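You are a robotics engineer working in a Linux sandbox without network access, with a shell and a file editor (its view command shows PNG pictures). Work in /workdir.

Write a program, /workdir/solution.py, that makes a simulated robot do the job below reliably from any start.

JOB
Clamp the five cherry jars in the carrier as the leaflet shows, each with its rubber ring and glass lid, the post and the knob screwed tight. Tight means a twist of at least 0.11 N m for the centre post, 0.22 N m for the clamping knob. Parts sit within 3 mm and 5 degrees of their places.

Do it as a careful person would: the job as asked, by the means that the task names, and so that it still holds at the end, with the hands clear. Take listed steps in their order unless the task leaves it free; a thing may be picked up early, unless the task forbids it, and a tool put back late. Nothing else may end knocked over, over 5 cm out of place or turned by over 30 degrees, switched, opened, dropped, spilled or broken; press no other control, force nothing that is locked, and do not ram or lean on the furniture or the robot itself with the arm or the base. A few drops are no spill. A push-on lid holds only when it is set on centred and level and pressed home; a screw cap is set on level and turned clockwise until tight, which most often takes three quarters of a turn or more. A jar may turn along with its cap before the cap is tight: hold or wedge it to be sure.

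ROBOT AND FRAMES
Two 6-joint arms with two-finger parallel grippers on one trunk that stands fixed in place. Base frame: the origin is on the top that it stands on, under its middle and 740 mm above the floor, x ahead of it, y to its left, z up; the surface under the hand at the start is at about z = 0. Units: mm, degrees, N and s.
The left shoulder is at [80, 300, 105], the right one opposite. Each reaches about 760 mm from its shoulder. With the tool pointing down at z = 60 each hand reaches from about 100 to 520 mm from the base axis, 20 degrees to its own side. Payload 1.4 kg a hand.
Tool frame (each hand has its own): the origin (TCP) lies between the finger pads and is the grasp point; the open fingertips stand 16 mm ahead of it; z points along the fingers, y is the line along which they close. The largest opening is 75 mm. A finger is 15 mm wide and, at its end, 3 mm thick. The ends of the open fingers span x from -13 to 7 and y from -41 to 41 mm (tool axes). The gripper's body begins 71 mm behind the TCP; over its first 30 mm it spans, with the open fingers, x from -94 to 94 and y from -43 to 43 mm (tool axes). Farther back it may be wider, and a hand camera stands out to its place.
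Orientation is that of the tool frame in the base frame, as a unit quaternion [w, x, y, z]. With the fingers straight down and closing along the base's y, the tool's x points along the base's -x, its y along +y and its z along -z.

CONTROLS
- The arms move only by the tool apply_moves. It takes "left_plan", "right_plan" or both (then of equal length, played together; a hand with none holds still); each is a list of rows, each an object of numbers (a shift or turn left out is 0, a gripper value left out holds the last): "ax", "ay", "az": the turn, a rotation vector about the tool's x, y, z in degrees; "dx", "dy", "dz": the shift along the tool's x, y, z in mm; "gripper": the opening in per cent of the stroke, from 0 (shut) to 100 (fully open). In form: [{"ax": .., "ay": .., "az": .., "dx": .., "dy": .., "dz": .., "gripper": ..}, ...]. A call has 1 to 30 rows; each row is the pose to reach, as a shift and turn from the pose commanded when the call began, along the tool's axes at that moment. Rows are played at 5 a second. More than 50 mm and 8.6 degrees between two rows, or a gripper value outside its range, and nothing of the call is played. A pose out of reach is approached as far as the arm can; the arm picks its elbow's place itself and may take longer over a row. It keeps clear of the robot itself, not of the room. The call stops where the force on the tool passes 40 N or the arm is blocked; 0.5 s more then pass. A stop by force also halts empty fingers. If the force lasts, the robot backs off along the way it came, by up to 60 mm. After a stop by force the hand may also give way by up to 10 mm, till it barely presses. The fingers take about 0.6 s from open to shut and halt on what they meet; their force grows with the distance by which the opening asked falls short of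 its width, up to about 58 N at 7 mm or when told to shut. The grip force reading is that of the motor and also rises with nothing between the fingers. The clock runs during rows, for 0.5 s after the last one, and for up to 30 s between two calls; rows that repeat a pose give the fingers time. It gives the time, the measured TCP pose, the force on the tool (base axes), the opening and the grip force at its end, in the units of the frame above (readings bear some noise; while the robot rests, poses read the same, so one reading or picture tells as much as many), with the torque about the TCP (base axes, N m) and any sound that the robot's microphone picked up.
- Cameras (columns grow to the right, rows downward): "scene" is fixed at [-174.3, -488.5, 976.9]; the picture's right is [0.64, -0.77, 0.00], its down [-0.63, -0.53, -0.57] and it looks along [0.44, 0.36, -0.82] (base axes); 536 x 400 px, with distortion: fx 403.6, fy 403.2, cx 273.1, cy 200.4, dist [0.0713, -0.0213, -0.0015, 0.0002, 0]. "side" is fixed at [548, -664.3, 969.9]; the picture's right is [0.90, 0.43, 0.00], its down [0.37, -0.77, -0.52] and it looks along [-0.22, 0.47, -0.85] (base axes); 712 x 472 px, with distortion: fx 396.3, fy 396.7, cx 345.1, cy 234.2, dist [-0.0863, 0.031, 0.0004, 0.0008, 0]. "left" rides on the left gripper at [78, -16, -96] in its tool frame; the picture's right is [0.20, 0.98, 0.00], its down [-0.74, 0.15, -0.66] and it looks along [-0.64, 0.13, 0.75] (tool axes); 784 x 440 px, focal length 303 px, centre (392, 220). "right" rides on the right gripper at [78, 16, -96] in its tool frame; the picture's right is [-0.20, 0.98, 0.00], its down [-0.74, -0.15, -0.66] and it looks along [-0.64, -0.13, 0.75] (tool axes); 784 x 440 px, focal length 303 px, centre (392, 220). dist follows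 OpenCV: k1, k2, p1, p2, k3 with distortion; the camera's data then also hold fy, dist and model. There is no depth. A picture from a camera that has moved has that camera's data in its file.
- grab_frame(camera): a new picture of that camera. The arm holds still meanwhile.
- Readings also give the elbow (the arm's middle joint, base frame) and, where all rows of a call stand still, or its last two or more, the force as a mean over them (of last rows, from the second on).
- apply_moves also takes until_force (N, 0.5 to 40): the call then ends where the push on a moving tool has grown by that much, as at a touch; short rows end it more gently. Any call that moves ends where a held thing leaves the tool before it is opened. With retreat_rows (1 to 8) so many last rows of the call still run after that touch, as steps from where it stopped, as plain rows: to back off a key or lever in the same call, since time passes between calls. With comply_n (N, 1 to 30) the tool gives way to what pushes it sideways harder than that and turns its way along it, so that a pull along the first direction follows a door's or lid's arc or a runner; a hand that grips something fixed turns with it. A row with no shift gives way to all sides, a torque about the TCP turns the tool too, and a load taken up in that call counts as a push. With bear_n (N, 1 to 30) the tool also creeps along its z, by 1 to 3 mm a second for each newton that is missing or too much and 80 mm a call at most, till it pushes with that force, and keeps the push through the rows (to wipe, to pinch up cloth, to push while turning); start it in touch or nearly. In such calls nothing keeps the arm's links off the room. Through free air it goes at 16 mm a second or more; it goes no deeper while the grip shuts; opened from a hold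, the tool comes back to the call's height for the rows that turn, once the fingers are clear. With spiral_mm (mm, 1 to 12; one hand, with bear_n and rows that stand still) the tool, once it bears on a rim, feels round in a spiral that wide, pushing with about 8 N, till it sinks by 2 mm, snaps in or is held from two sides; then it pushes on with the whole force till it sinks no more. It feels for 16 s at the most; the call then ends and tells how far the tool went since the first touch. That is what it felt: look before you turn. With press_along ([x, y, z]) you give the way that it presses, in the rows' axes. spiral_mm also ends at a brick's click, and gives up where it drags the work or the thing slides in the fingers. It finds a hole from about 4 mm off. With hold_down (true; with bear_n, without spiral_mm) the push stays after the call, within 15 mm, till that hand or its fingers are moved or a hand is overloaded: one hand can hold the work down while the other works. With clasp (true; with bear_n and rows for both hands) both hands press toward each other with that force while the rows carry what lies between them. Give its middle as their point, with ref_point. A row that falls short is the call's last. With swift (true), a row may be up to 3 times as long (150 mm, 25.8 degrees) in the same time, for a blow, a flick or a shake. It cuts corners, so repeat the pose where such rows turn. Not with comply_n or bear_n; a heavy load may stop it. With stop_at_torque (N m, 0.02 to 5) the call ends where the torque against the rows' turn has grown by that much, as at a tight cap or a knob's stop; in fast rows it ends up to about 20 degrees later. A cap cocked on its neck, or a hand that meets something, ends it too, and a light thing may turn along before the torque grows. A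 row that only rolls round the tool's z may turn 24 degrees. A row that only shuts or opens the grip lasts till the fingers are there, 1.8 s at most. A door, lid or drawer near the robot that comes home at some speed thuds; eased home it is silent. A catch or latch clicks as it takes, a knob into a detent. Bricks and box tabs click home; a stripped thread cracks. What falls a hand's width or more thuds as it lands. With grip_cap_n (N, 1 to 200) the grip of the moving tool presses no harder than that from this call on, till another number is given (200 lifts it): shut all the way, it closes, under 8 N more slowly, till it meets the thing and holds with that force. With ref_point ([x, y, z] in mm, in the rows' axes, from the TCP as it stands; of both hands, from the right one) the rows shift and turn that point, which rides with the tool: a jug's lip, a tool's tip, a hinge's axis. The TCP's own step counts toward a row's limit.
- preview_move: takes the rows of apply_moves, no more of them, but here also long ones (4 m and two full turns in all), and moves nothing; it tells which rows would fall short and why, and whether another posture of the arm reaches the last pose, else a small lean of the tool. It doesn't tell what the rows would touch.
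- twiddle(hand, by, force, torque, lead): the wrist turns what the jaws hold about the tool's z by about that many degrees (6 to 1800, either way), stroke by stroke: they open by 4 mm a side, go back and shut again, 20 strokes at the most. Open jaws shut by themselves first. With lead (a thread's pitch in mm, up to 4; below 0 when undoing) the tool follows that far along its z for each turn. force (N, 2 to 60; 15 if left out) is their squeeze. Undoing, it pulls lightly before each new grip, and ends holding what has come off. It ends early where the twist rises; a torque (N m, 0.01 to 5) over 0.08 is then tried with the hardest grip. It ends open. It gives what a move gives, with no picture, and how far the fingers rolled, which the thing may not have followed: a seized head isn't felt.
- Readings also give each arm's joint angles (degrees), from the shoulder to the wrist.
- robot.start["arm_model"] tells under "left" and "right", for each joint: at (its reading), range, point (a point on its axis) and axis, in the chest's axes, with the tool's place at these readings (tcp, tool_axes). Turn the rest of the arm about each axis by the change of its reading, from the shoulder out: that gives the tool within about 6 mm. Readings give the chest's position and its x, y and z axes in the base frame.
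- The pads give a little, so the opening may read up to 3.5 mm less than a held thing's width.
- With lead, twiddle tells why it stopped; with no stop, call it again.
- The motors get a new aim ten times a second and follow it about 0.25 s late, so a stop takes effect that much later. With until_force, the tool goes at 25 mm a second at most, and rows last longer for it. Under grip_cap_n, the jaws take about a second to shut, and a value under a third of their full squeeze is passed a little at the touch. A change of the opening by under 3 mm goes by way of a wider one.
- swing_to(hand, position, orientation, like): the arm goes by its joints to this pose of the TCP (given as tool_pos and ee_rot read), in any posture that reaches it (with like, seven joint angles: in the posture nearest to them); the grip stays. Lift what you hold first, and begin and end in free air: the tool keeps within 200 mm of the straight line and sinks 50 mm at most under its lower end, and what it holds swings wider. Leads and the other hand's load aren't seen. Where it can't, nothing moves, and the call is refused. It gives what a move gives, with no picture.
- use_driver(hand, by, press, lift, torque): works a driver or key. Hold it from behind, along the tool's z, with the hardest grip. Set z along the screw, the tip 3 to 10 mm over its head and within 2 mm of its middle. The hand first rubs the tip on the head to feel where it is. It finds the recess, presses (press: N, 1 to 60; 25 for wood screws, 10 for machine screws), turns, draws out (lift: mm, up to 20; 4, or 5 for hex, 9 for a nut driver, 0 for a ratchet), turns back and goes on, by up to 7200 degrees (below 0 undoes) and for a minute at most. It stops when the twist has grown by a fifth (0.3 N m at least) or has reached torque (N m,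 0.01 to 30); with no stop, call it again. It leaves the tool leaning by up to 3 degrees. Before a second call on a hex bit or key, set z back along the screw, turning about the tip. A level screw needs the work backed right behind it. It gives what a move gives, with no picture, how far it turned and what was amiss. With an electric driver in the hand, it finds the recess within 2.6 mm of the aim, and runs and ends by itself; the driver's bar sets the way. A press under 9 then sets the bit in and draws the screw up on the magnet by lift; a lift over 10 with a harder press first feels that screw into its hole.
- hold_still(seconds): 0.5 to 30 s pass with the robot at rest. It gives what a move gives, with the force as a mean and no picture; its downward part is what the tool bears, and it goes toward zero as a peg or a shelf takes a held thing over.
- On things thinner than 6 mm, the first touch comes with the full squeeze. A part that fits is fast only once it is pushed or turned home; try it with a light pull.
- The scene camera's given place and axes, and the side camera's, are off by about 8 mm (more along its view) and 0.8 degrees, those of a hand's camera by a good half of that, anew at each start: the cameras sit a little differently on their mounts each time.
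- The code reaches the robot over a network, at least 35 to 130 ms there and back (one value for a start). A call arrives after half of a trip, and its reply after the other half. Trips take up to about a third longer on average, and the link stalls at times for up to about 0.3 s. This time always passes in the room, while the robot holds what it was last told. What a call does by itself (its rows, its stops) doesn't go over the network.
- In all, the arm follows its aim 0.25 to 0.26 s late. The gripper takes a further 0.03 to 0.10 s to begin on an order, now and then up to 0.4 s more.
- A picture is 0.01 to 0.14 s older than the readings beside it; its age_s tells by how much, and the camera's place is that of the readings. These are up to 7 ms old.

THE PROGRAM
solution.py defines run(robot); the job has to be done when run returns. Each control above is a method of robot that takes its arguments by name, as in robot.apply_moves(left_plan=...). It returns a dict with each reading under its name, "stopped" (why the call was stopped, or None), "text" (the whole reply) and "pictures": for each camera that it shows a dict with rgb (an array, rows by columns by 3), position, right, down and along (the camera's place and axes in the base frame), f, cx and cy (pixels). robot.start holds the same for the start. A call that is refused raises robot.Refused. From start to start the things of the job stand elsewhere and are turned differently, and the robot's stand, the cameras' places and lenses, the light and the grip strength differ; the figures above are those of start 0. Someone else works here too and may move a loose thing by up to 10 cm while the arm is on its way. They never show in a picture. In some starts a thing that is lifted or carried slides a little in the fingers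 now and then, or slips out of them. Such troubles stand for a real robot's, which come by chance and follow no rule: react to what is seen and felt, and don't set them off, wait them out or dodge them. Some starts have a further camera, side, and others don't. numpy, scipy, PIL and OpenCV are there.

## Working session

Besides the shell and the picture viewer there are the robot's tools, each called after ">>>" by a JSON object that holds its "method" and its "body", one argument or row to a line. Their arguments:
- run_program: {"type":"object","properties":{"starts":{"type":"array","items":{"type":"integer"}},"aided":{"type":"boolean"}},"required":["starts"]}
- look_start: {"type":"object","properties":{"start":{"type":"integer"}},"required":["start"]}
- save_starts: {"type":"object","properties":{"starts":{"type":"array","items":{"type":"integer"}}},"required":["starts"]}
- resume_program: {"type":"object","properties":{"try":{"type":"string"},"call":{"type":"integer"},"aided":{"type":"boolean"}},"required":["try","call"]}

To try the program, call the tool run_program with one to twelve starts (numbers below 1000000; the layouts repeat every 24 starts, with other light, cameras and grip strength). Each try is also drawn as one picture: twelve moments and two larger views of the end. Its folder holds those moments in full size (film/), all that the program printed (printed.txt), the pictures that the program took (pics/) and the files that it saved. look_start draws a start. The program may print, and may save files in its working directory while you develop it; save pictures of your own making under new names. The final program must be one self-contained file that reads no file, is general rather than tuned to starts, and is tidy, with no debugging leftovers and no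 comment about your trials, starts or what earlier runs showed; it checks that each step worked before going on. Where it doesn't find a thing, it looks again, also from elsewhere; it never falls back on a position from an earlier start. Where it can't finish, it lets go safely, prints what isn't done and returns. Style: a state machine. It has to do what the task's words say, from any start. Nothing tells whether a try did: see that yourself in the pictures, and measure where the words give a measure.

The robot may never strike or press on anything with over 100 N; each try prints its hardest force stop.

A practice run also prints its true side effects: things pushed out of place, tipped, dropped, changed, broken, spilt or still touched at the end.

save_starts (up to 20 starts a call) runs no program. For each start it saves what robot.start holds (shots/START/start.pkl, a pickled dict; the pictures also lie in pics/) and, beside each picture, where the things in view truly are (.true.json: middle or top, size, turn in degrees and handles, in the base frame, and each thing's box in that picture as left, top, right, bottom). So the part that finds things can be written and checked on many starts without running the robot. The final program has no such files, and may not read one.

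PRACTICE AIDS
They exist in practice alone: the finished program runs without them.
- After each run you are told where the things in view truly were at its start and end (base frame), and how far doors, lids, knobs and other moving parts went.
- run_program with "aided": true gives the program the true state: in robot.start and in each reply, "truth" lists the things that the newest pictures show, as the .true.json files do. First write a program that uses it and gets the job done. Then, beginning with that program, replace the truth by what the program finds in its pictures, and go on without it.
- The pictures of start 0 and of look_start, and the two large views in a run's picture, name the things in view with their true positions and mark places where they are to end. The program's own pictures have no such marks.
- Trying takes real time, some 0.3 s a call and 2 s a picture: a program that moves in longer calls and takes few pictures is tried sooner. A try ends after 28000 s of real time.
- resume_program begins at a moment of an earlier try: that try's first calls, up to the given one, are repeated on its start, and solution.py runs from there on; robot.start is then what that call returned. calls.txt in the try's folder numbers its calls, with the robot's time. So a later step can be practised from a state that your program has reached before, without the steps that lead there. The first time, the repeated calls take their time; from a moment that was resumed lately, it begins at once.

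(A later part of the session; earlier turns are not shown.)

```bash
cd /workdir && cat src/a_kin.py src/b_solids.py src/c_parts.py src/d_picture.py
```

```text
"""Clamp five cherry jars in their carrier: post, jars, rings, lids, star, washer, knob.

Units are mm and degrees; poses are 4x4 matrices in the base frame unless said otherwise.
"""
from enum import Enum
from typing import NamedTuple

import cv2
import numpy as np
from scipy.sparse.csgraph import dijkstra
from scipy.spatial.transform import Rotation

# ---------------------------------------------------------------- poses

UP = np.array([0., 0., 1.])
X, Y, Z = 0, 1, 2


def turn(axis, angle):
    """Pose (or stack of poses) that turns about a coordinate axis."""
    a = np.radians(angle)
    i, j = (axis + 1) % 3, (axis + 2) % 3
    T = np.tile(np.eye(4), np.shape(a) + (1, 1))
    T[..., i, i] = T[..., j, j] = np.cos(a)
    T[..., j, i] = np.sin(a)
    T[..., i, j] = -np.sin(a)
    return T


def shift(x=0., y=0., z=0.):
    """Pose (or stack of poses) that shifts."""
    p = np.stack(np.broadcast_arrays(x, y, z), -1)
    T = np.tile(np.eye(4), p.shape[:-1] + (1, 1))
    T[..., :3, 3] = p
    return T


def pose_of(v):
    """Pose from a shift and a rotation vector."""
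    T = shift(*v[:3])
    T[:3, :3] = cv2.Rodrigues(np.radians(np.asarray(v[3:], float)))[0]
    return T


def vector_of(T):
    """Shift and rotation vector of a pose."""
    return np.concatenate([T[..., :3, 3], Rotation.from_matrix(T[..., :3, :3]).as_rotvec(degrees=True)], -1)


def inv(T):
    return np.linalg.inv(T)


def apply(T, points):
    return points @ np.swapaxes(T[..., :3, :3], -1, -2) + T[..., None, :3, 3]


def nudged(T, v):
    """Pose T shifted and turned about its own origin by v, in the outer axes."""
    out = pose_of(np.r_[0, 0, 0, v[3:]]) @ T
    out[:3, 3] = T[:3, 3] + v[:3]
    return out


def difference(A, B):
    """The v for which nudged(B, v) is A."""
    v = vector_of(A @ inv(B))
    v[..., :3] = A[..., :3, 3] - B[..., :3, 3]
    return v


def adjoint(T):
    """Matrix that takes a small step in T's axes into the outer axes."""
    A = np.kron(np.eye(2), T[:3, :3])
    A[:3, 3:] = np.radians(np.cross(T[:3, 3], T[:3, :3].T).T)
    return A


def norm(v):
    return np.linalg.norm(v, axis=-1)


def wrap(angle, period=360.):
    return (angle + period / 2) % period - period / 2


def polar(radius, angle):
    return radius * np.array([np.cos(np.radians(angle)), np.sin(np.radians(angle))])


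def bearing(v):
    return np.degrees(np.arctan2(v[..., 1], v[..., 0]))


def yaw_of(T):
    return bearing(T[..., :3, 0])


def tilt_of(T):
    return np.degrees(np.arccos(np.clip(T[..., 2, 2], -1, 1)))


def upright(p, yaw=0.):
    return shift(*p) @ turn(Z, yaw)


# ---------------------------------------------------------------- arm kinematics

SIDE = {"left": 1, "right": -1}
OTHER = {"left": "right", "right": "left"}
DOWN = turn(Y, 180)
WRIST_TO_TCP = np.array([44., 0., 166.3])
UPPER_ARM, FOREARM, WRIST_LINK = 264., np.array([245., 60.]), 74.
Q_LOW = np.array([-140., -85., 8., -88., -88., -118.])
Q_HIGH = np.array([140., 115., 172., 88., 88., 118.])
CAMERA = pose_of([78.2, 16.2, -96.5, -29.501, -36.25, 96.817])


def base_of(hand):
    return np.array([60., 300. * SIDE[hand], 105.])


def joints_of(hand, reading):
    """The six joint angles, signed as for the right arm."""
    m = -SIDE[hand]
    return np.array([m * reading[0], reading[1], reading[3], reading[4], m * (reading[5] - 90), m * reading[6]])


def links(hand, q):
    """Frames of the six joints and of the tool."""
    q = np.asarray(q, float)
    frames = [shift(*base_of(hand)) @ turn(Z, q[..., 0])]
    frames.append(frames[-1] @ shift(20) @ turn(Y, q[..., 1]))
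    frames.append(frames[-1] @ shift(z=UPPER_ARM) @ turn(Y, q[..., 2] - 90))
    frames.append(frames[-1] @ shift(FOREARM[0], 0, FOREARM[1]) @ turn(Y, q[..., 3] - 90))
    frames.append(frames[-1] @ shift(z=-WRIST_LINK) @ turn(X, -q[..., 4]))
    frames.append(frames[-1] @ turn(Z, -q[..., 5]))
    frames.append(frames[-1] @ DOWN @ shift(*WRIST_TO_TCP))
    return frames


def forward(hand, q):
    return links(hand, q)[-1]


def inverse(hand, T):
    """Joint angles for a tool pose (or a stack of them); NaN where it is too far."""
    w = T[..., :3, 3] - T[..., :3, :3] @ WRIST_TO_TCP - base_of(hand)
    q1 = bearing(w)
    M = turn(Z, -q1) @ T @ DOWN
    q5 = np.arcsin(np.clip(M[..., 1, 2], -1, 1))
    q6 = -np.arctan2(M[..., 1, 0], M[..., 1, 1])
    pitch = np.arctan2(M[..., 0, 2], M[..., 2, 2])
    out = np.hypot(w[..., 0], w[..., 1]) - 20 + WRIST_LINK * np.sin(pitch)
    up = w[..., 2] + WRIST_LINK * np.cos(pitch)
    fore = norm(FOREARM)
    c = (out ** 2 + up ** 2 - UPPER_ARM ** 2 - fore ** 2) / (2 * UPPER_ARM * fore)
    elbow = np.arccos(np.where(np.abs(c) < 1, c, np.nan))
    q2 = np.arctan2(out, up) - np.arctan2(fore * np.sin(elbow), UPPER_ARM + fore * np.cos(elbow))
    q3 = elbow + np.arctan2(FOREARM[1], FOREARM[0])
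    return np.degrees(np.stack([np.radians(q1), q2, q3, pitch + np.pi - q2 - q3, q5, q6], -1))


def joint_room(q):
    """Degrees to the nearest joint limit; a nearly stretched elbow counts as one."""
    room = np.minimum((q - Q_LOW).min(-1), (Q_HIGH - q).min(-1))
    return np.nan_to_num(np.minimum(room, q[..., 2] - 30), nan=-99.)


# ---------------------------------------------------------------- solids

class Tube:
    """Upright cylinder, with or without a bore."""

    def __init__(self, radius, bottom, top, bore=0., at=(0., 0.), step=2.5):
        self.radius, self.bottom, self.top, self.bore, self.step = radius, bottom, top, bore, step
        self.at = np.array([at[0], at[1], 0.])

    def hit(self, eye, rays):
        """Multiple of each ray at which it meets the solid; inf for a miss."""
        eye = eye - self.at
        down = np.where(np.abs(rays[:, 2]) < 1e-9, 1e-9, rays[:, 2])
        low, high = (self.bottom - eye[2]) / down, (self.top - eye[2]) / down
        flat = (rays[:, :2] ** 2).sum(1) + 1e-12
        mid = -(rays[:, :2] @ eye[:2]) / flat
        offset = mid ** 2 - eye[:2] @ eye[:2] / flat
        half = np.sqrt(np.maximum(offset + self.radius ** 2 / flat, 0))
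        enter = np.maximum(np.minimum(low, high), mid - half)
        leave = np.minimum(np.maximum(low, high), mid + half)
        half = np.sqrt(np.maximum(offset + self.bore ** 2 / flat, 0))
        enter = np.where(np.abs(enter - mid) < half, mid + half, enter)
        return np.where((enter < leave) & (enter > 0), enter, np.inf)

    def edges(self, eye):
        """Points and tangents of the rims and of the sides as seen from eye."""
        points, tangents = [], []
        for radius in (self.radius, self.bore):
            count = max(int(2 * np.pi * radius / self.step), 20) if radius else 0
            x, y = polar(1, np.linspace(1, 361, count, endpoint=False))
            for z in (self.bottom, self.top):
                points.append(np.c_[radius * x, radius * y, np.full(count, z)])
                tangents.append(np.c_[-y, x, 0 * x])
        eye = eye - self.at
        half = np.degrees(np.arccos(min(self.radius / (norm(eye[:2]) + 1e-9), 1)))
        for angle in (bearing(eye) - half, bearing(eye) + half):
            foot = polar(self.radius, angle)
            side = segment([*foot, self.bottom], [*foot, self.top], self.step)
            points.append(side[0])
            tangents.append(side[1])
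        return np.vstack(points) + self.at, np.vstack(tangents)


class Glass(Tube):
    """A cylinder that has edges but hides nothing."""

    def hit(self, eye, rays):
        return np.full(len(rays), np.inf)


class Filling(Tube):
    """A cylinder behind glass, of which only the silhouette shows."""


class Prism:
    """Upright prism on a convex, anticlockwise polygon."""

    def __init__(self, corners, bottom, top, step=2.5):
        corners = np.array(corners, float)
        sides = np.roll(corners, -1, 0) - corners
        self.normals = np.vstack([np.c_[sides[:, 1], -sides[:, 0], 0 * sides[:, 0]] / norm(sides)[:, None], UP, -UP])
        self.offsets = np.r_[(self.normals[:-2, :2] * corners).sum(1), top, -bottom]
        lines = [segment([*a, z0], [*b, z1], step) for a, side in zip(corners, sides)
                 for b, z0, z1 in ((a + side, bottom, bottom), (a + side, top, top), (a, bottom, top))]
        self.lines = tuple(np.vstack(part) for part in zip(*lines))

    def hit(self, eye, rays):
        slope = rays @ self.normals.T
        slope = np.where(np.abs(slope) < 1e-9, 1e-9, slope)
        cut = (self.offsets - self.normals @ eye) / slope
        enter, leave = np.where(slope < 0, cut, -np.inf).max(1), np.where(slope > 0, cut, np.inf).min(1)
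        return np.where((enter < leave) & (enter > 0), enter, np.inf)

    def edges(self, eye):
        return self.lines


def segment(a, b, step):
    """Evenly spaced points between a and b, and their tangents."""
    a, b = np.array(a, float), np.array(b, float)
    count = max(int(norm(b - a) / step), 1)
    return a + np.outer((np.arange(count) + .5) / count, b - a), np.tile((b - a) / norm(b - a), (count, 1))


def bar(start, end, width, angle=0.):
    """Corners of a rectangle that runs outward in the direction angle."""
    along, across = polar(1, angle), polar(width / 2, angle + 90)
    return [start * along - across, end * along - across, end * along + across, start * along + across]


def first_hit(solids, eye, rays):
    return np.min([solid.hit(eye, rays) for solid in solids], 0)


# ---------------------------------------------------------------- the parts, each in a frame at the middle of its underside

FIVE = np.arange(5) * 72.
POCKET_RADIUS, RACK_HEIGHT = 66., 16.
POCKETS = polar(POCKET_RADIUS, FIVE).T

SOLIDS = {
    "carrier": [Tube(103, 0, 8, step=5), Tube(3.7, 8, 14.2)] + [Tube(32.1, 8, 22, 29, at, 4) for at in POCKETS],
    "jar": [Filling(25.6, 4, 61.2), Filling(19.5, 61.2, 70), Glass(28, 0, 65), Glass(22.2, 65, 72.5)],
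    "ring": [Tube(28.5, 0, 3, 23), Prism(bar(26.5, 37.5, 11.7), 0, 3, 1.5)],
    "lid": [Tube(28.4, .7, 13)],
    "star": [Tube(14.05, 4.3, 24, 4.5)] + [Prism(bar(10, POCKET_RADIUS, 13.8, angle), 4.3, 6.7, 5) for angle in FIVE]
            + [Tube(11.8, 1.5, 6.8, 0, at, 3) for at in POCKETS],
    "washer": [Tube(12, 0, 10, 4.1, step=1.5)],
    "knob": [Tube(18.2, 12.7, 24, step=2), Tube(10.7, 0, 12.7, step=2)],
    "stand": [Tube(27.8, 0, 7), Tube(20, 7, 24, 11.7)],
    "post": [Prism(polar(10.5, np.arange(0, 360, 60)).T, 0, 79), Tube(3.65, 79, 123.7, step=2)],
}
# Upright columns (x, y, radius, top) that cover each kind.
COLUMNS = {
    "carrier": [(0, 0, 103, 8), (0, 0, 4, 14.5)] + [(*at, 32.5, 22) for at in POCKETS],
    "jar": [(0, 0, 28, 66), (0, 0, 22.5, 75)],
    "ring": [(0, 0, 28.5, 3), (32, 0, 7.5, 3)],
    "lid": [(0, 0, 28.5, 13)],
    "star": [(0, 0, 14, 24)] + [(*polar(r, angle), width, 7) for angle in FIVE
                                for r, width in ((24, 7), (36, 7), (48, 7), (66, 11.5))],
    "washer": [(0, 0, 12, 10)],
    "knob": [(0, 0, 18.5, 24)],
    "stand": [(0, 0, 28, 7), (0, 0, 20, 24)],
    "post": [(0, 0, 10.5, 79), (0, 0, 5, 124)],
}
RADIUS = {kind: max(np.hypot(x, y) + radius for x, y, radius, _ in columns) for kind, columns in COLUMNS.items()}
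RADIUS["ring"] = 29.
HEIGHT = {kind: max(column[3] for column in columns) for kind, columns in COLUMNS.items()}
COUNT = {kind: 5 if kind in ("jar", "ring", "lid") else 1 for kind in SOLIDS}
# The turn after which a kind looks the same again; 0 for round ones.
PERIOD = dict.fromkeys(SOLIDS, 0) | {"carrier": 72, "ring": 360, "star": 72, "post": 60}
# How much less sharp than usual a kind's outline is, and how much later than its nearness suggests it is measured.
VAGUE = {"jar": 2, "stand": 2, "lid": 1.5, "post": 1.5, "knob": 1.5, "star": 1.3}
TRICKY = {"post": 4, "jar": 2, "stand": 2, "knob": 1.5, "washer": 1.5}


# ---------------------------------------------------------------- pictures and outline fitting

FOCAL, CENTRE, SIZE = 303.2, np.array([391.5, 219.5]), np.array([784, 440])
MIRROR = np.diag([1., -1., 1., 1.])
NEAR = 210
FIRST, BLUR, SPREAD = 600, 2, .15


def project(points):
    return points[..., :2] / np.maximum(points[..., 2:], 1) * FOCAL + CENTRE


def rays_of(pixels):
    return np.c_[(pixels - CENTRE) / FOCAL, np.ones(len(pixels))]


def sample(image, pixels):
    pixels = pixels.astype(np.float32)
    return cv2.remap(image, pixels[..., 0], pixels[..., 1], cv2.INTER_LINEAR)


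def blurred(image, sigma):
    return cv2.GaussianBlur(image, (0, 0), sigma)


def ramp(x, zero, one):
    return np.clip((x - zero) / (one - zero), 0, 1)


# How much a pixel looks like each kind, from its log redness, blueness and lightness against the table's.
COLOURS = {
    "ring": lambda red, blue, light: ramp(red, .25, .85) * ramp(blue, -.1, -.28),
    "jar": lambda red, blue, light: ramp(red, .04, .36) * ramp(light, -.15, -.6) * ramp(blue, -.24, -.13),
    "lid": lambda red, blue, light: ramp(red, -.01, -.27) * ramp(blue, .25, .08),
    "star": lambda red, blue, light: ramp(blue, .05, .68),
    "washer": lambda red, blue, light: ramp(blue, -.07, -.48) * ramp(red, .5, .35),
    "knob": lambda red, blue, light: ramp(light, -.5, -1.7) * ramp(np.abs(red), .45, .28) * ramp(blue, .4, .2),
    "stand": lambda red, blue, light: ramp(red, .03, .19) * ramp(red, .45, .3) * ramp(blue, 0, -.1) * ramp(blue, -.45, -.3),
}


class Picture:
    """A hand camera's picture, with the maps that outlines are matched against."""

    def __init__(self, rgb, table_tint=None):
        self.smooth = blurred(rgb.astype(np.float32), .7)
        log = np.log(self.smooth + 6)
        red, blue, light = log[..., 0] - log[..., 1], log[..., 2] - log[..., 1], log.mean(2)
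        bright = light > np.percentile(light, 40)
        self.tint = np.array([np.median(red[bright]), np.median(blue[bright])])
        tint = self.tint if table_tint is None else table_tint.astype(np.float32)
        self.colour = red - tint[0], blue - tint[1], light - np.median(light[bright])
        self.hidden = np.zeros(light.shape, bool)
        root = blurred(np.log(self.smooth + 40), .6)
        gx, gy = cv2.Scharr(root, -1, 1, 0) / 32, cv2.Scharr(root, -1, 0, 1) / 32
        energy = (gx ** 2 + gy ** 2).mean(2)
        floor = 5 * np.percentile(energy, 35) + 3e-5
        self.maps = {("edges", 0): np.dstack([(gx ** 2 - gy ** 2).mean(2), 2 * (gx * gy).mean(2)])
                     / (energy + floor)[..., None]}

    def map(self, kind, blur=0):
        """Likeness to a kind's colour, or for "edges" the doubled direction of the edges."""
        if (kind, blur) not in self.maps:
            self.maps[kind, blur] = blurred(self.map(kind), blur) if blur else COLOURS[kind](*self.colour)
        return self.maps[kind, blur]

    def shows(self, points):
        """Which points (camera frame) lie in the picture and beside the fingers."""
        pixels = project(points)
        inside = (points[:, 2] > 20) & (np.abs(pixels - CENTRE) < SIZE / 2 - 5).all(1)
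        column, row = np.clip(pixels, 0, SIZE - 1).astype(int).T
        return inside & ~self.hidden[row, column]


class Outline:
    """The visible edge points of a kind at pose T in the camera frame; others are (kind, pose) that may hide it."""

    def __init__(self, picture, kind, T, others=()):
        self.picture, self.kind, self.T = picture, kind, T
        solids, eye = SOLIDS[kind], inv(T)[:3, 3]
        edges = [solid.edges(eye) for solid in solids]
        points, tangents = (np.vstack(part) for part in zip(*edges))
        veiled = np.repeat([isinstance(solid, Filling) for solid in solids], [len(edge[0]) for edge in edges])
        index = np.flatnonzero(first_hit(solids, eye, points - eye) > 1 - .6 / norm(points - eye))
        whole = len(index)
        index = index[picture.shows(apply(T, points[index]))]
        for other, pose in others:
            rays = apply(T, points[index]) @ pose[:3, :3]
            index = index[first_hit(SOLIDS[other], inv(pose)[:3, 3], rays) > 1]
        self.share = len(index) / max(whole, 1)
        pixels = project(apply(T, points[index]))
        along = project(apply(T, points[index] + .1 * tangents[index])) - pixels
        normals = along[:, ::-1] * [1, -1] / (norm(along)[:, None] + 1e-9)
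        behind, ahead = (np.isfinite(first_hit(solids, eye, rays_of(pixels + k * normals) @ T[:3, :3])) for k in (-.4, .4))
        normals[ahead & ~behind] *= -1
        keep = (behind != ahead) | ~veiled[index]
        self.index, self.points, self.pixels, self.normals = index[keep], points[index[keep]], pixels[keep], normals[keep]
        self.coloured = (behind != ahead)[keep] & (kind in COLOURS)
        # From close by, the cherries look pale through a jar's thick foot.
        self.colourful = ramp(norm(eye), NEAR, NEAR + 90) if kind == "jar" else 1

    def moved(self, steps, every=1):
        """Pixels of the points under each of several small steps (shift and turn in the thing's axes)."""
        points = self.points[::every]
        return project(apply(self.T, points + steps[:, None, :3] + np.cross(np.radians(steps[:, None, 3:]), points)))

    def support(self, pixels, blur, every=1):
        """How well the picture bears out the outline at these pixels: (edge, colour) between 0 and 1."""
        normals, coloured = self.normals[::every], self.coloured[::every]
        doubled = np.c_[normals[:, 0] ** 2 - normals[:, 1] ** 2, 2 * normals.prod(1)]
        edge = (sample(self.picture.map("edges", blur), pixels) * doubled).sum(2).mean(1)
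        if not coloured.any():
            return edge, edge
        likeness, reach = self.picture.map(self.kind, blur), max(blur, 2.) * normals[coloured]
        pixels = pixels[:, coloured]
        return edge, (sample(likeness, pixels - reach) - sample(likeness, pixels + reach)).mean(1)

    def offsets(self, reach):
        """Distance along each normal to the picture's edge, and whether there is one."""
        steps = np.arange(-reach - 2, reach + 2.01, .5)
        line = self.pixels[:, None] + steps[:, None] * self.normals[:, None]
        along = (self.normals[:, ::-1] * [1, -1])[:, None]
        profile = sum(sample(self.picture.smooth, line + k * along) for k in (-1, 0, 1)) / 3
        slope = norm(profile[:, 2:] - profile[:, :-2])
        before, here, after = slope[:, 2:-4], slope[:, 3:-3], slope[:, 4:-2]
        merit = np.sqrt(here) * (here >= before) * (here >= after) * (here > 4) * np.exp(-.5 * (steps[4:-4] / reach) ** 2)
        if self.coloured.any():
            likeness = sample(self.picture.map(self.kind), line)
            fall = likeness[:, :-8] - likeness[:, 8:] + likeness[:, 2:-6] - likeness[:, 6:-2]
            merit = np.where(self.coloured[:, None], merit * np.where(fall > .25, fall, 0), merit)
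        best = np.arange(len(merit)), merit.argmax(1)
        bend = np.minimum(before[best] - 2 * here[best] + after[best], -1e-6)
        return steps[4:-4][best[1]] + .25 * np.clip((before[best] - after[best]) / bend, -2, 2), merit[best] > 0

    def jacobian(self):
        """Pixels that each point moves along its normal for a small step."""
        depth = apply(self.T, self.points)[:, 2:]
        push = np.c_[self.normals * FOCAL, -((self.pixels - CENTRE) * self.normals).sum(1)] / depth @ self.T[:3, :3]
        return np.c_[push, np.radians(np.cross(self.points, push))]


def root_of(covariance):
    values, vectors = np.linalg.eigh(covariance)
    return vectors * np.sqrt(np.maximum(values, 0))


def search(outline, root, seed):
    """Coarse to fine sampling for the best step; steps are root @ (standard normal draws).

    Seed 0 starts widely; any other starts narrowly, from one of the best of many draws.
    """
    rng = np.random.default_rng(seed)
    every = len(outline.points) // 120 + 1
    mean, spread = np.zeros(6), 1.3 * np.eye(6)
    if seed:
        draws = rng.normal(size=(FIRST, 6)) @ spread
        mean, spread = draws[outline.support(outline.moved(draws @ root.T, every), BLUR, every)[0].argmax()], SPREAD * spread
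    for _ in range(9):
        draws = mean + rng.normal(size=(300, 6)) @ spread.T
        pixels = outline.moved(draws @ root.T, every)
        scatter = np.sqrt(pixels.var(0).mean())
        if scatter < .6:
            break
        blur = int(2 ** np.clip(np.round(np.log2(scatter / 2.5)), 0, 3))
        edge, colour = outline.support(pixels, blur, every)
        elite = draws[np.argsort(.002 * norm(draws) ** 2 - edge - colour * outline.colourful)[:16]]
        mean = (elite[:4].mean(0) + elite.mean(0)) / 2
        spread = root_of(.8 * np.cov(elite.T) + .12 * spread @ spread.T)
    return root @ mean


class Fit:
    """Pose of a kind in a picture, from a guess T and its covariance in the thing's axes.

    step leads from T to the pose found; information and pull state what the picture alone says about the step.
    """

    EDGE_NOISE, COMMON_NOISE = .5, np.array([.2, .2, .3])

    def __init__(self, picture, kind, T, covariance, others=(), seed=0):
        self.edge = self.colour = self.quality = self.surprise = self.agreement = 0.
        self.outline = Outline(picture, kind, T, others)
        if not self.in_view:
            return
        root = root_of(covariance)
        self.step = search(self.outline, root, seed)
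        for reach in (3., 2.5, 2., 1.5, 1.5):
            self.outline = Outline(picture, kind, T @ pose_of(self.step), others)
            if not self.in_view:
                return
            self.refine(root, reach)
        self.edge, self.colour = (score[0] for score in self.outline.support(self.outline.pixels[None], 0))
        self.quality = min(self.edge, self.colour)

    @property
    def in_view(self):
        return len(self.outline.points) > 20 and self.outline.share > .2

    @property
    def good(self):
        return self.edge > .45 and self.colour > .1 and self.agreement > .3 and self.surprise < 10 * self.agreement

    @property
    def absent(self):
        return self.outline.share > .6 and len(self.outline.points) > 20 and min(self.edge / .4, self.colour / .07) < 1

    def refine(self, root, reach):
        """One robust Gauss-Newton step; a common shift and swell of the outline are allowed for."""
        outline = self.outline
        offsets, found = outline.offsets(reach)
        own = outline.jacobian()
        vague = VAGUE.get(outline.kind, 1)
        J = np.c_[own, np.c_[outline.normals, outline.coloured] * self.COMMON_NOISE * vague]
        wanted, miss = offsets + own @ self.step, offsets
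        spacing = np.median(norm(np.diff(outline.pixels, axis=0)))
        for _ in range(3):
            weight = found * min(spacing / 5, 1) / (vague * self.EDGE_NOISE * (1 + (miss / (.6 * reach)) ** 2)) ** 2
            H, g = J.T @ (J * weight[:, None]), J.T @ (weight * wanted)
            common = np.linalg.inv(H[6:, 6:] + np.eye(3))
            self.information = H[:6, :6] - H[:6, 6:] @ common @ H[6:, :6]
            self.pull = g[:6] - H[:6, 6:] @ common @ g[6:]
            draw = np.linalg.solve(np.eye(6) + root.T @ self.information @ root, root.T @ self.pull)
            self.step = root @ draw
            miss = wanted - J @ np.r_[self.step, common @ (g[6:] - H[6:, :6] @ self.step)]
        self.surprise = norm(draw)
        self.agreement = np.mean(found & (np.abs(miss) < .7))


# ---------------------------------------------------------------- the hand's own fingers in its camera

FINGER_RIM = np.array([[5.29, 24.3, -59.53], [6.79, 22.54, -48.18], [6.62, 7.36, -11.44], [6.45, 2.75, 15.26],
                       [6.94, -.05, 15.62], [-4.44, -.04, 15.76], [-17.15, 0., 1.76], [-40.16, 1.53, -23.67],
                       [-50.96, 2.27, -35.73]])
FINGER_ROOT = np.array([[7, 0, -72], [7, 25, -72], [-94, 0, -60], [-94, 25, -60], [-70, 0, -48]])
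PALM = np.array([[x, y, z] for x in (-94, 9) for y in (-62, 62) for z in (-66, -90)])


def nominal_mount(hand):
    return CAMERA if hand == "right" else MIRROR @ CAMERA @ np.diag([-1., 1., 1., 1.])


def finger_mask(mount, gap):
    """The pixels that the hand covers in its own camera."""
    mask = np.zeros(SIZE[::-1], np.uint8)
    finger = np.vstack([FINGER_RIM, FINGER_ROOT]) + [0, gap / 2, 0]
    for part in (finger[2:8], finger[[0, 1, 2, 7, 8, 9, 10, 11, 12, 13]], PALM):
        for side in (1, -1):
            pixels = project(apply(inv(mount), part * [1, side, 1]))
            cv2.fillConvexPoly(mask, cv2.convexHull(np.round(pixels).astype(np.int32)), 1)
    return cv2.dilate(mask, np.ones((9, 9), np.uint8)) > 0


def find_mount(hand, pictures, gap):
    """Where the camera truly sits on the hand, from the outline of the open fingers."""
    grey = np.mean([np.log(picture.smooth.mean(2) + 20) for picture in pictures], 0)
    rim = FINGER_RIM + [0, gap / 2, 0]
    lines = [segment(*(rim[i:i + 2] * [1, side, 1])[::side], 2.2) for side in (1, -1) for i in range(1, len(rim) - 1)]
    points, tangents = (np.vstack(part) for part in zip(*lines))

    def pixels(mounts, along=0.):
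        return project(apply(inv(mounts), points + along * tangents))

    nominal = nominal_mount(hand)
    along = pixels(nominal, .01) - pixels(nominal)
    normals = along[:, ::-1] * [-1, 1] / norm(along)[:, None]
    mounts = shift(*np.reshape(np.meshgrid(*[np.arange(-16, 16.1, 1.5)] * 3), (3, -1))) @ nominal
    soft, at = blurred(grey, 1.5), pixels(mounts)
    contrast = (sample(soft, at + 3 * normals) - sample(soft, at - 3 * normals)).mean(1)
    error = difference(mounts[contrast.argmax()], nominal)
    prior = np.diag(1 / np.array([6, 6, 6, .35, .35, .35]) ** 2)
    for reach in (6, 4, 3, 2, 2, 2):
        at = pixels(nudged(nominal, error))
        steps = np.arange(-reach - 1, reach + 1.01, .25)
        profile = np.exp(sample(grey, at[:, None] + steps[:, None] * normals[:, None]))
        slope = profile[:, 4:] - profile[:, :-4]
        peak = np.maximum(slope - .8 * slope.max(1, keepdims=True), 0) + 1e-9
        offsets = peak @ steps[2:-2] / peak.sum(1)
        J = np.stack([((pixels(nudged(nominal, error + .01 * d)) - at) * normals).sum(1) / .01 for d in np.eye(6)], 1)
        weight = (slope.max(1) > 12) / (.3 * (1 + (3 * offsets / reach) ** 2)) ** 2
        error += np.linalg.solve(J.T @ (J * weight[:, None]) + prior, J.T @ (weight * offsets) - prior @ error)
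    return nudged(nominal, error)
```

```bash
cd /workdir && cat src/e_belief.py src/f_scene.py
```

```text
# ---------------------------------------------------------------- what is believed about arms and things

class Belief:
    """Kalman filter over small errors. Each owner has some slots and takes its corrections itself."""

    def __init__(self):
        self.covariance = np.zeros((0, 0))
        self.owners = []

    def enrol(self, owner, count):
        self.owners.append(owner)
        self.covariance = np.pad(self.covariance, (0, count))
        return np.arange(len(self.covariance) - count, len(self.covariance))

    def dismiss(self, owner):
        self.owners.remove(owner)
        self.covariance = np.delete(np.delete(self.covariance, owner.slots, 0), owner.slots, 1)
        for other in self.owners:
            other.slots = other.slots - len(owner.slots) * (other.slots[0] > owner.slots[0])

    def age(self, slots, keep, noise):
        """Keep so much of the old errors in these slots and add new ones."""
        self.covariance[slots] *= keep
        self.covariance[:, slots] *= keep
        self.covariance[np.ix_(slots, slots)] += noise

    def spread(self, A):
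        return A @ self.covariance @ A.T

    def update(self, A, information, pull):
        cross = self.covariance @ A.T
        gain = cross @ np.linalg.inv(np.eye(len(A)) + information @ A @ cross)
        self.covariance -= gain @ information @ cross.T
        self.covariance = (self.covariance + self.covariance.T) / 2
        correction = gain @ pull
        for owner in self.owners:
            owner.correct(correction[owner.slots])


class Arm:
    """Where a tool truly is, given its motors' readings."""

    # Joint zeros, joint gains, sag under weight, shift and tilt of the base, shift of the tool, and a passing rest.
    ZERO, GAIN, SAG, BASE, TOOL, REST = (slice(6 * i, 6 * i + 6) for i in range(6))
    MEAN = np.array([0, .45, .5, .5, 0, 0, 0, 0, 0, 0, -.3, 0, 0, 0, 0, 0, 0, 0,
                     3, 0, -.5, 0, -.9, 0, 0, 0, 0, 0, 0, 0, 0, 0, 0, 0, 0, 0])
    SIGMA = np.array([.6, .6, .7, 2.2, 2, 2.2, .15, .3, .3, .3, .3, .2, 0, .5, .5, 1, 1.5, 0,
                      12, 8, 2.5, .25, .4, 0, .7, .7, .9, .15, .15, .1, .7, .7, .7, .22, .22, .18])
    USUAL = np.array([0., 24.7, 75., 80., 0., 0.])

    def __init__(self, belief, hand):
        self.belief, self.hand, self.errors = belief, hand, self.MEAN.astype(float)
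        self.slots = belief.enrol(self, len(self.MEAN))
        self.q, self.gap, self.held = self.USUAL, 75., None
        self.mount, self.tints = nominal_mount(hand), []
        self.usual_levers = self.levers(self.USUAL)
        belief.age(self.slots, 0, np.diag(self.SIGMA ** 2))

    def trust_usual_posture(self):
        """The readings are about right for the TCP's place in the usual posture."""
        read = forward(self.hand, self.USUAL)
        A = (adjoint(shift(*-read[:3, 3])) @ self.jacobian(self.USUAL))[:3]
        self.belief.update(A, np.eye(3) / 2.5 ** 2, (read - self.true_pose(self.USUAL))[:3, 3] / 2.5 ** 2)

    def correct(self, correction):
        self.errors = self.errors + correction

    def axes(self, q):
        """Direction of each joint's axis, a point on it, and the tool's pose."""
        frames = links(self.hand, q)
        directions = [sign * frame[..., :3, axis] for frame, axis, sign
                      in zip(frames, (Z, Y, Y, Y, X, Z), (1, 1, 1, 1, -1, -1))]
        return np.stack(directions, -2), np.stack([frame[..., :3, 3] for frame in frames[:6]], -2), frames[6]

    def levers(self, q):
        """Lever of the hand's weight about each joint, in units of 300 mm."""
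        directions, origins, tool = self.axes(q)
        return np.cross(apply(tool, np.array([[-40., 0., -90.]])) - origins, directions)[..., 2] / 300

    def terms(self, q):
        return np.ones_like(q), np.radians(q - self.USUAL), self.levers(q) - self.usual_levers

    def joint_errors(self, q):
        return sum(term * self.errors[part] for term, part in zip(self.terms(q), (self.ZERO, self.GAIN, self.SAG)))

    def outer_errors(self):
        """Small poses before and after the chain of joints."""
        base = shift(*base_of(self.hand))
        return base @ pose_of(self.errors[self.BASE]) @ inv(base), pose_of(self.errors[self.TOOL] + self.errors[self.REST])

    def true_links(self, q):
        before, after = self.outer_errors()
        frames = [before @ frame for frame in links(self.hand, q + self.joint_errors(q))]
        return frames[:6] + [frames[6] @ after]

    def true_pose(self, q):
        return self.true_links(q)[6]

    def joints_for(self, T):
        """The readings at which the tool truly is at T."""
        before, after = self.outer_errors()
        q = inverse(self.hand, inv(before) @ T @ inv(after))
        return q - self.joint_errors(q - self.errors[self.ZERO])

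    @property
    def pose(self):
        return self.true_pose(self.q)

    @property
    def camera(self):
        return self.pose @ self.mount

    def jacobian(self, q=None):
        q = self.q if q is None else q
        directions, origins, tool = self.axes(q)
        turns = np.c_[np.radians(np.cross(origins, directions)), directions].T
        J = np.zeros((6, len(self.belief.covariance)))
        J[:, self.slots] = np.hstack([turns * term for term in self.terms(q)]
                                     + [adjoint(shift(*base_of(self.hand))), adjoint(tool), adjoint(tool)])
        return J

    def moved_to(self, q):
        keep = np.exp(-norm(q - self.q) / 20 - .02)
        self.errors[self.REST] *= keep
        self.belief.age(self.slots[self.REST], keep, np.diag((1 - keep ** 2) * self.SIGMA[self.REST] ** 2))
        self.q = q


class Thing:
    """A part or other object; its pose is kept in the frame of what carries it (None for the table)."""

    def __init__(self, belief, kind, pose, sigma, parent=None):
        self.belief, self.kind = belief, kind
        self.slots = belief.enrol(self, 6)
        self.credit, self.seen, self.placed = 0., False, False
        self.put(pose, sigma, parent)

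    def put(self, local, sigma, parent=None):
        """Start afresh at a pose in the parent's frame; sigma is along the parent's axes."""
        self.local, self.parent = local, parent
        self.belief.age(self.slots, 0, self.noise(sigma))

    def noise(self, sigma):
        A = np.kron(np.eye(2), self.local[:3, :3].T)
        return A @ np.diag(np.square(sigma)) @ A.T

    def loosen(self, sigma):
        self.belief.age(self.slots, 1, self.noise(sigma))

    def correct(self, correction):
        self.local = self.local @ pose_of(correction)

    @property
    def pose(self):
        return self.local if self.parent is None else self.parent.pose @ self.local

    @property
    def at(self):
        return self.pose[:3, 3]

    def jacobian(self):
        J = np.zeros((6, len(self.belief.covariance))) if self.parent is None else self.parent.jacobian()
        J[:, self.slots] += adjoint(self.pose)
        return J


# ---------------------------------------------------------------- finding and following things in pictures

TABLE_STEP, TABLE_CORNER, TABLE_SIZE = 2.5, np.array([-120., -900.]), (370, 720)

# Per kind: height at which it shows best from above, inner and outer radius there, radius that tells its turn.
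FOOTPRINTS = {"carrier": (22, 28, 34, POCKET_RADIUS), "ring": (2, 23, 29, 33), "lid": (9, 0, 27, 0),
              "star": (6, 0, 22, 45), "jar": (45, 0, 24, 0), "washer": (7, 0, 12, 0), "knob": (17, 0, 17, 0),
              "stand": (10, 0, 26, 0)}


def flat(xy, yaw=0.):
    """Sigma of a thing that stays level on what it stands on."""
    return [xy, xy, 0, 0, 0, yaw]


def from_above(image, camera, height):
    """The image laid onto a level plane, with x along its columns and y along its rows."""
    plane = inv(camera)[:3] @ np.array([[TABLE_STEP, 0, TABLE_CORNER[0]], [0, TABLE_STEP, TABLE_CORNER[1]],
                                        [0, 0, height], [0, 0, 1]])
    lens = np.array([[FOCAL, 0, CENTRE[0]], [0, FOCAL, CENTRE[1]], [0, 0, 1]])
    laid = cv2.warpPerspective(image, lens @ plane, TABLE_SIZE, flags=cv2.INTER_LINEAR | cv2.WARP_INVERSE_MAP)
    depth = plane[2, 0] * np.arange(TABLE_SIZE[0]) + plane[2, 1] * np.arange(TABLE_SIZE[1])[:, None] + plane[2, 2]
    return laid * ((depth > 40) & (depth < 640))


def band(inner, outer):
    """Averaging kernel over a circular band, and the direction of each of its cells."""
    reach = int(outer / TABLE_STEP) + 1
    y, x = np.mgrid[-reach:reach + 1, -reach:reach + 1] * TABLE_STEP
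    cells = (np.hypot(x, y) >= inner) & (np.hypot(x, y) <= outer)
    return cells / cells.sum(), np.arctan2(y, x)


def candidates(picture, camera, kind, floor):
    """Poses at which the picture suggests a thing of this kind standing on that level, best first."""
    height, inner, outer, turn_radius = FOOTPRINTS[kind]
    kernel, direction = band(inner, outer)
    yaws = np.arange(0, PERIOD[kind], 4.) if turn_radius else np.zeros(1)
    spokes = polar(turn_radius / TABLE_STEP, yaws[:, None] + np.arange(0, 360, PERIOD[kind] or 360)).transpose(1, 2, 0)
    if kind == "carrier":
        laid = from_above(np.log(picture.smooth.mean(2) + 40), camera, floor + height)
        gx, gy = cv2.Scharr(laid, -1, 1, 0) / 32, cv2.Scharr(laid, -1, 0, 1) / 32
        energy = gx ** 2 + gy ** 2 + 3e-4
        laid = (cv2.filter2D((gx ** 2 - gy ** 2) / energy, -1, kernel * np.cos(2 * direction))
                + cv2.filter2D(2 * gx * gy / energy, -1, kernel * np.sin(2 * direction)))
        laid = cv2.dilate(laid, np.ones((3, 3), np.uint8))
        response = np.max([np.mean([np.roll(laid, -np.round(spoke[::-1]).astype(int), (0, 1)) for spoke in five], 0)
                           for five in spokes], 0)
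    else:
        laid = from_above(picture.map(kind) * ~picture.hidden, camera, floor + height)
        response = cv2.filter2D(laid, -1, kernel) - cv2.filter2D(laid, -1, band(outer + 5, outer + 12)[0])
    response = blurred(response, 1)
    peaks = np.argwhere((response == cv2.dilate(response, np.ones((17, 17), np.uint8))) & (response > .2))
    for row, column in sorted(peaks, key=lambda peak: -response[tuple(peak)])[:2 + 2 * COUNT[kind]]:
        yaw = yaws[sample(laid, spokes + [column, row]).sum(1).argmax()]
        yield upright([*(TABLE_CORNER + TABLE_STEP * np.array([column, row])), floor], yaw)


LEAFLET_LEAN, LEAFLET_STEP = 29.5, 4.
# The leaflet's drawings: across, up, radius, darkness.
LEAFLET_BLOTS = [(-101, 52, 37, .5), (101, 52, 34, 1), (-152, 130, 28, .4), (-50, 133, 29, .6), (50, 112, 18, .6),
                 (152, 112, 16, .5), (150, 145, 11, 1.5), (-152, 222, 31, .6), (-52, 212, 23, .4), (50, 220, 28, .4),
                 (150, 220, 28, .3)] + [(across, 289, 9, .6) for across in range(-190, 90, 14)]


def find_leaflet(views):
    """Pose of the leaflet's lower edge, from (picture, camera pose) pairs."""
    up, across = np.mgrid[0:308:LEAFLET_STEP, -212:213:LEAFLET_STEP]
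    pattern = np.max([darkness * (np.hypot(across - a, up - b) < radius) for a, b, radius, darkness in LEAFLET_BLOTS], 0)
    pattern = blurred(pattern.astype(np.float32), 1)
    pattern -= blurred(pattern, 6)
    maps = []
    for picture, camera in views:
        light, shown = np.clip(picture.colour[2], -1.5, .3), (~picture.hidden).astype(np.float32)
        maps.append((np.dstack([blurred(light, 1), shown]), inv(camera)))
    lens = np.array([[FOCAL, 0, CENTRE[0]], [0, FOCAL, CENTRE[1]], [0, 0, 1]])
    grid = np.array([[0, 0, 0], [-LEAFLET_STEP, 0, 720], [0, LEAFLET_STEP, 0], [0, 0, 1]])

    def best_at(x, yaw):
        frame, total = upright([x, 0, 0], yaw), 0
        for image, view in maps:
            plane = view[:3] @ frame @ turn(Y, LEAFLET_LEAN) @ grid
            laid = cv2.warpPerspective(image, lens @ plane, (361, len(up)), flags=cv2.INTER_LINEAR | cv2.WARP_INVERSE_MAP)
            shown = (laid[..., 1] > .99) & (plane[2, 0] * np.arange(361) + plane[2, 1] * up[:, :1] / LEAFLET_STEP + plane[2, 2] > 60)
            shown = shown.astype(np.float32)
            total += shown * np.clip(blurred(laid[..., 0] * shown, 6) / (blurred(shown, 6) + 1e-6) - laid[..., 0], -.3, .3)
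        scores = cv2.matchTemplate(total, pattern, cv2.TM_CCORR)[0]
        return scores.max() * (1 - .01 * abs(yaw)), x, yaw, frame @ shift(y=720 - 212 - LEAFLET_STEP * scores.argmax())
    best = max((best_at(x, 0) for x in range(400, 760, 12)), key=lambda hit: hit[0])
    for step in (2, 1):
        best = max((best_at(best[1] + 4 * step * i, best[2] + 2 * step * j) for i in (-1, 0, 1) for j in (-1, 0, 1)), key=lambda hit: hit[0])
    return best[3]


def to_easel(leaflet, points):
    """Distance, or a little less, from points to the wedge that the leaflet stands as."""
    x, y, z = np.moveaxis(apply(inv(leaflet), points), -1, 0)
    sine, cosine = polar(1, LEAFLET_LEAN)[::-1]
    return np.maximum.reduce([z * sine - x * cosine - 4, np.abs(y) - 216, z - 275, x - 260])


class Scene:
    """The arms and things as far as the hand cameras have shown them."""

    def __init__(self):
        self.belief = Belief()
        self.arms = {hand: Arm(self.belief, hand) for hand in SIDE}
        for arm in self.arms.values():
            arm.trust_usual_posture()
        self.things, self.leaflet, self.rack = [], None, np.zeros((0, 4))

    def all(self, kind):
        return [thing for thing in self.things if thing.kind == kind]

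    def one(self, kind):
        return next(iter(self.all(kind)), None)

    def wall(self):
        """How far ahead there is room for certain."""
        return max([690.] + [thing.at[0] + 45 for thing in self.things])

    def add(self, kind, pose, sigma, parent=None):
        self.things.append(Thing(self.belief, kind, pose, sigma, parent))
        return self.things[-1]

    def forget(self, thing):
        for child in [other for other in self.things if other.parent is thing]:
            self.forget(child)
        self.things.remove(thing)
        self.belief.dismiss(thing)

    def picture_of(self, arm, rgb):
        picture = Picture(rgb, np.median(arm.tints, 0) if arm.tints else None)
        picture.hidden = finger_mask(arm.mount, arm.gap)
        return picture

    def link(self, arm, thing):
        """Matrix from the filter's errors to the step of a thing against the arm's camera."""
        return adjoint(inv(thing.pose)) @ (thing.jacobian() - arm.jacobian())

    def fit(self, arm, picture, kind, pose, covariance, skip=None, seed=0):
        view = inv(arm.camera)
        T = view @ pose
        middle, size = apply(T, np.array([[0, 0, HEIGHT[kind] / 2]]))[0], np.hypot(RADIUS[kind], HEIGHT[kind] / 2)
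        others = []
        for other in self.things:
            if other is not skip and other.credit > .5:
                place = view @ other.pose
                centre = apply(place, np.array([[0, 0, HEIGHT[other.kind] / 2]]))[0]
                reach = np.hypot(RADIUS[other.kind], HEIGHT[other.kind] / 2)
                along = np.clip(centre @ middle / (middle @ middle), 0, 1)
                if norm(centre - along * middle) < reach + size * along:
                    others.append((other.kind, place))
        return Fit(picture, kind, T, covariance, others, seed)

    def accept(self, arm, thing, fit):
        self.belief.update(self.link(arm, thing), fit.information, fit.pull)
        thing.credit = min(max(thing.credit, 0) + 2 * fit.quality * fit.outline.share, 4)
        thing.seen = True
        if thing.kind == "ring" and thing.parent is None:
            self.find_tab(arm, fit.outline.picture, thing)

    def find_tab(self, arm, picture, ring):
        """Turn a ring if the picture shows its tab elsewhere."""
        angles = np.arange(0, 360, 4.)
        spots = np.array([[31.5, 0, 2], [34.5, 0, 2], [33, -2.5, 2], [33, 2.5, 2]])
        points = apply(inv(arm.camera) @ ring.pose @ turn(Z, angles), spots)
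        shown = picture.shows(points.reshape(-1, 3)).reshape(len(angles), -1)
        likeness = (sample(picture.map("ring"), project(points)) * shown).mean(1)
        likeness = (np.roll(likeness, 1) + 2 * likeness + np.roll(likeness, -1)) / 4
        if likeness.max() > max(.55, 2.5 * likeness[0]):
            ring.local = ring.local @ turn(Z, angles[likeness.argmax()])
            ring.loosen(flat(1, 4))

    def measure(self, arm, picture, thing, doubt=None):
        """Fit a thing where it is expected, or within doubt (a sigma) of there; a good fit corrects the belief."""
        covariance = self.belief.spread(self.link(arm, thing)) + (0 if doubt is None else thing.noise(doubt))
        fit = self.fit(arm, picture, thing.kind, thing.pose, covariance, thing)
        if fit.good:
            if doubt is not None:
                thing.loosen(doubt)
            self.accept(arm, thing, fit)
        return fit

    def follow(self, arm, picture):
        """Measure all known things in the picture, the ones that show best first."""
        places = {thing: (inv(arm.camera) @ thing.pose)[:3, 3] for thing in self.things}
        for thing in sorted(self.things, key=lambda thing: (norm(places[thing]) - RADIUS[thing.kind]) * TRICKY.get(thing.kind, 1)):
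            thing.seen = False
            if shows_well(arm.camera, thing.at) or norm(places[thing]) < 200:
                fit = self.measure(arm, picture, thing)
                if fit.absent:
                    thing.credit = min(thing.credit, 2) - 200 / max(norm(places[thing]), 200)

    def sight(self, arm, picture, kind):
        """Guess and fit for each thing of a kind that stands loose in the picture and was not seen there yet."""
        floors = [0.] if kind != "ring" else [RACK_HEIGHT] if self.leaflet is None else [RACK_HEIGHT, 0.]
        for floor in floors:
            for pose in candidates(picture, arm.camera, kind, floor):
                taken = any(thing.seen and overlap(kind, pose, thing) for thing in self.things)
                if not taken and self.possible(arm, pose[:3, 3]):
                    doubt = np.add(flat(7 if kind == "jar" else 4, 4 * bool(PERIOD[kind])), [0, 0, 4, 1, 1, 0])
                    stale = next((thing for thing in self.all(kind) if overlap(kind, pose, thing)), None)
                    fit = self.fit(arm, picture, kind, pose, np.diag(doubt ** 2), stale)
                    if fit.good and fit.outline.share > .5:
                        yield pose, fit

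    def discover(self, arm, picture, kinds):
        """Add the things of these kinds that the picture shows and that are not known yet."""
        for kind in kinds:
            for pose, fit in self.sight(arm, picture, kind):
                self.accept(arm, self.add(kind, pose, unplaced(kind)), fit)

    def missed(self, kind):
        """The loose things of a kind that the pictures no longer bear out."""
        return [thing for thing in self.all(kind)
                if thing.credit < .5 and not (thing.seen or thing.placed or isinstance(thing.parent, Arm))]

    def refind(self, arm, picture):
        """Take what shows in a new place for the nearest thing of its kind that is missed."""
        for kind in [kind for kind in FOOTPRINTS if self.missed(kind) or len(self.all(kind)) < COUNT[kind]]:
            for pose, fit in self.sight(arm, picture, kind):
                there = [thing for thing in self.all(kind) if overlap(kind, pose, thing)]
                if not there and len(self.all(kind)) < COUNT[kind]:
                    there = [self.add(kind, pose, unplaced(kind))]
                thing = min(there or self.missed(kind), key=lambda thing: norm(thing.at - pose[:3, 3]), default=None)
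                if thing and not thing.placed and thing is not arm.held:
                    self.move(thing, pose)
                    self.accept(arm, thing, fit)

    def move(self, thing, pose):
        """Put a thing elsewhere on the table; what it carries is taken to have turned as little as may be."""
        change = yaw_of(pose) - yaw_of(thing.pose)
        for child in [other for other in self.things if other.parent is thing]:
            child.local = turn(Z, wrap(change, PERIOD[thing.kind] or 1) - change) @ child.local
        thing.put(pose, unplaced(thing.kind))

    def possible(self, arm, point):
        """Whether a place is within reach, in good view, and clear of the robot's feet and the leaflet."""
        reach = min(norm((point - base_of(hand))[:2]) for hand in SIDE)
        ray = np.linspace(arm.camera[:3, 3], point, 30)
        return (70 < reach < 720 and norm(point[:2]) > 65 and shows_well(arm.camera, point)
                and (self.leaflet is None or to_easel(self.leaflet, ray).min() > 0))

    def prune(self, spare=0):
        """Forget the loose things that are least borne out where they overlap others or are too many."""
        kept = []
        for thing in sorted(self.things, key=lambda thing: (thing.parent is None, -thing.credit)):
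            many = sum(other.kind == thing.kind for other in kept) >= COUNT[thing.kind] + spare * (thing.credit > 0)
            clash = any(overlap(thing.kind, thing.pose, other) for other in kept if other.parent is None)
            if thing.parent is None and (many or clash):
                self.forget(thing)
            else:
                kept.append(thing)

    def survey(self, shots):
        """Build the scene from (arm, joint angles, image): find the things, then measure them all afresh."""
        start = self.belief.covariance.copy()
        for arm in self.arms.values():
            pictures = [Picture(rgb) for owner, _, rgb in shots if owner is arm]
            arm.tints, arm.mount = [picture.tint for picture in pictures], find_mount(arm.hand, pictures, arm.gap)
        views = []
        for arm, q, rgb in shots:
            arm.moved_to(q)
            picture = self.picture_of(arm, rgb)
            self.follow(arm, picture)
            self.discover(arm, picture, FOOTPRINTS)
            self.prune(spare=3)
            views.append((picture, arm, q))
        self.leaflet = find_leaflet([(picture, arm.true_pose(q) @ arm.mount) for picture, arm, q in views])
        for thing in [thing for thing in self.things if to_easel(self.leaflet, thing.at[None])[0] < -10]:
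            self.forget(thing)
        self.prune(spare=1)
        self.belief.covariance = np.pad(start / 2, (0, len(self.belief.covariance) - len(start)))
        for thing in self.things:
            thing.put(thing.local, flat(8, 3 * bool(PERIOD[thing.kind])))
            thing.credit = min(thing.credit, .6)
        for picture, arm, q in views:
            arm.moved_to(q)
            self.follow(arm, picture)
        self.prune()
        rings = np.array(sorted((ring.at for ring in self.all("ring")), key=lambda at: at[1]))
        if len(rings) > 1:
            along = (rings[-1] - rings[0]) / norm(rings[-1] - rings[0])
            self.rack = np.array([[*at[:2], 17, RACK_HEIGHT]
                                  for at in segment(rings[0] - 30 * along, rings[-1] + 30 * along, 10)[0]])


def unplaced(kind):
    return np.add(flat(50, 30 * bool(PERIOD[kind])), [0, 0, .1, .05, .05, 0])


def shows_well(camera, point):
    """Whether a place is near enough, and seen steeply enough, to be measured."""
    ray = point - camera[:3, 3]
    return norm(ray) < 540 and -ray[2] > .3 * norm(ray) and ray @ camera[:3, 2] > 0


def overlap(kind, pose, thing):
    """Whether a thing of this kind at this pose would stand in another one's place."""
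    radii = [min(RADIUS[k], 30) if k == "star" else RADIUS[k] for k in (kind, thing.kind)]
    return norm((pose[:3, 3] - thing.at)[:2]) < .8 * sum(radii) and thing.at[2] < 40
```

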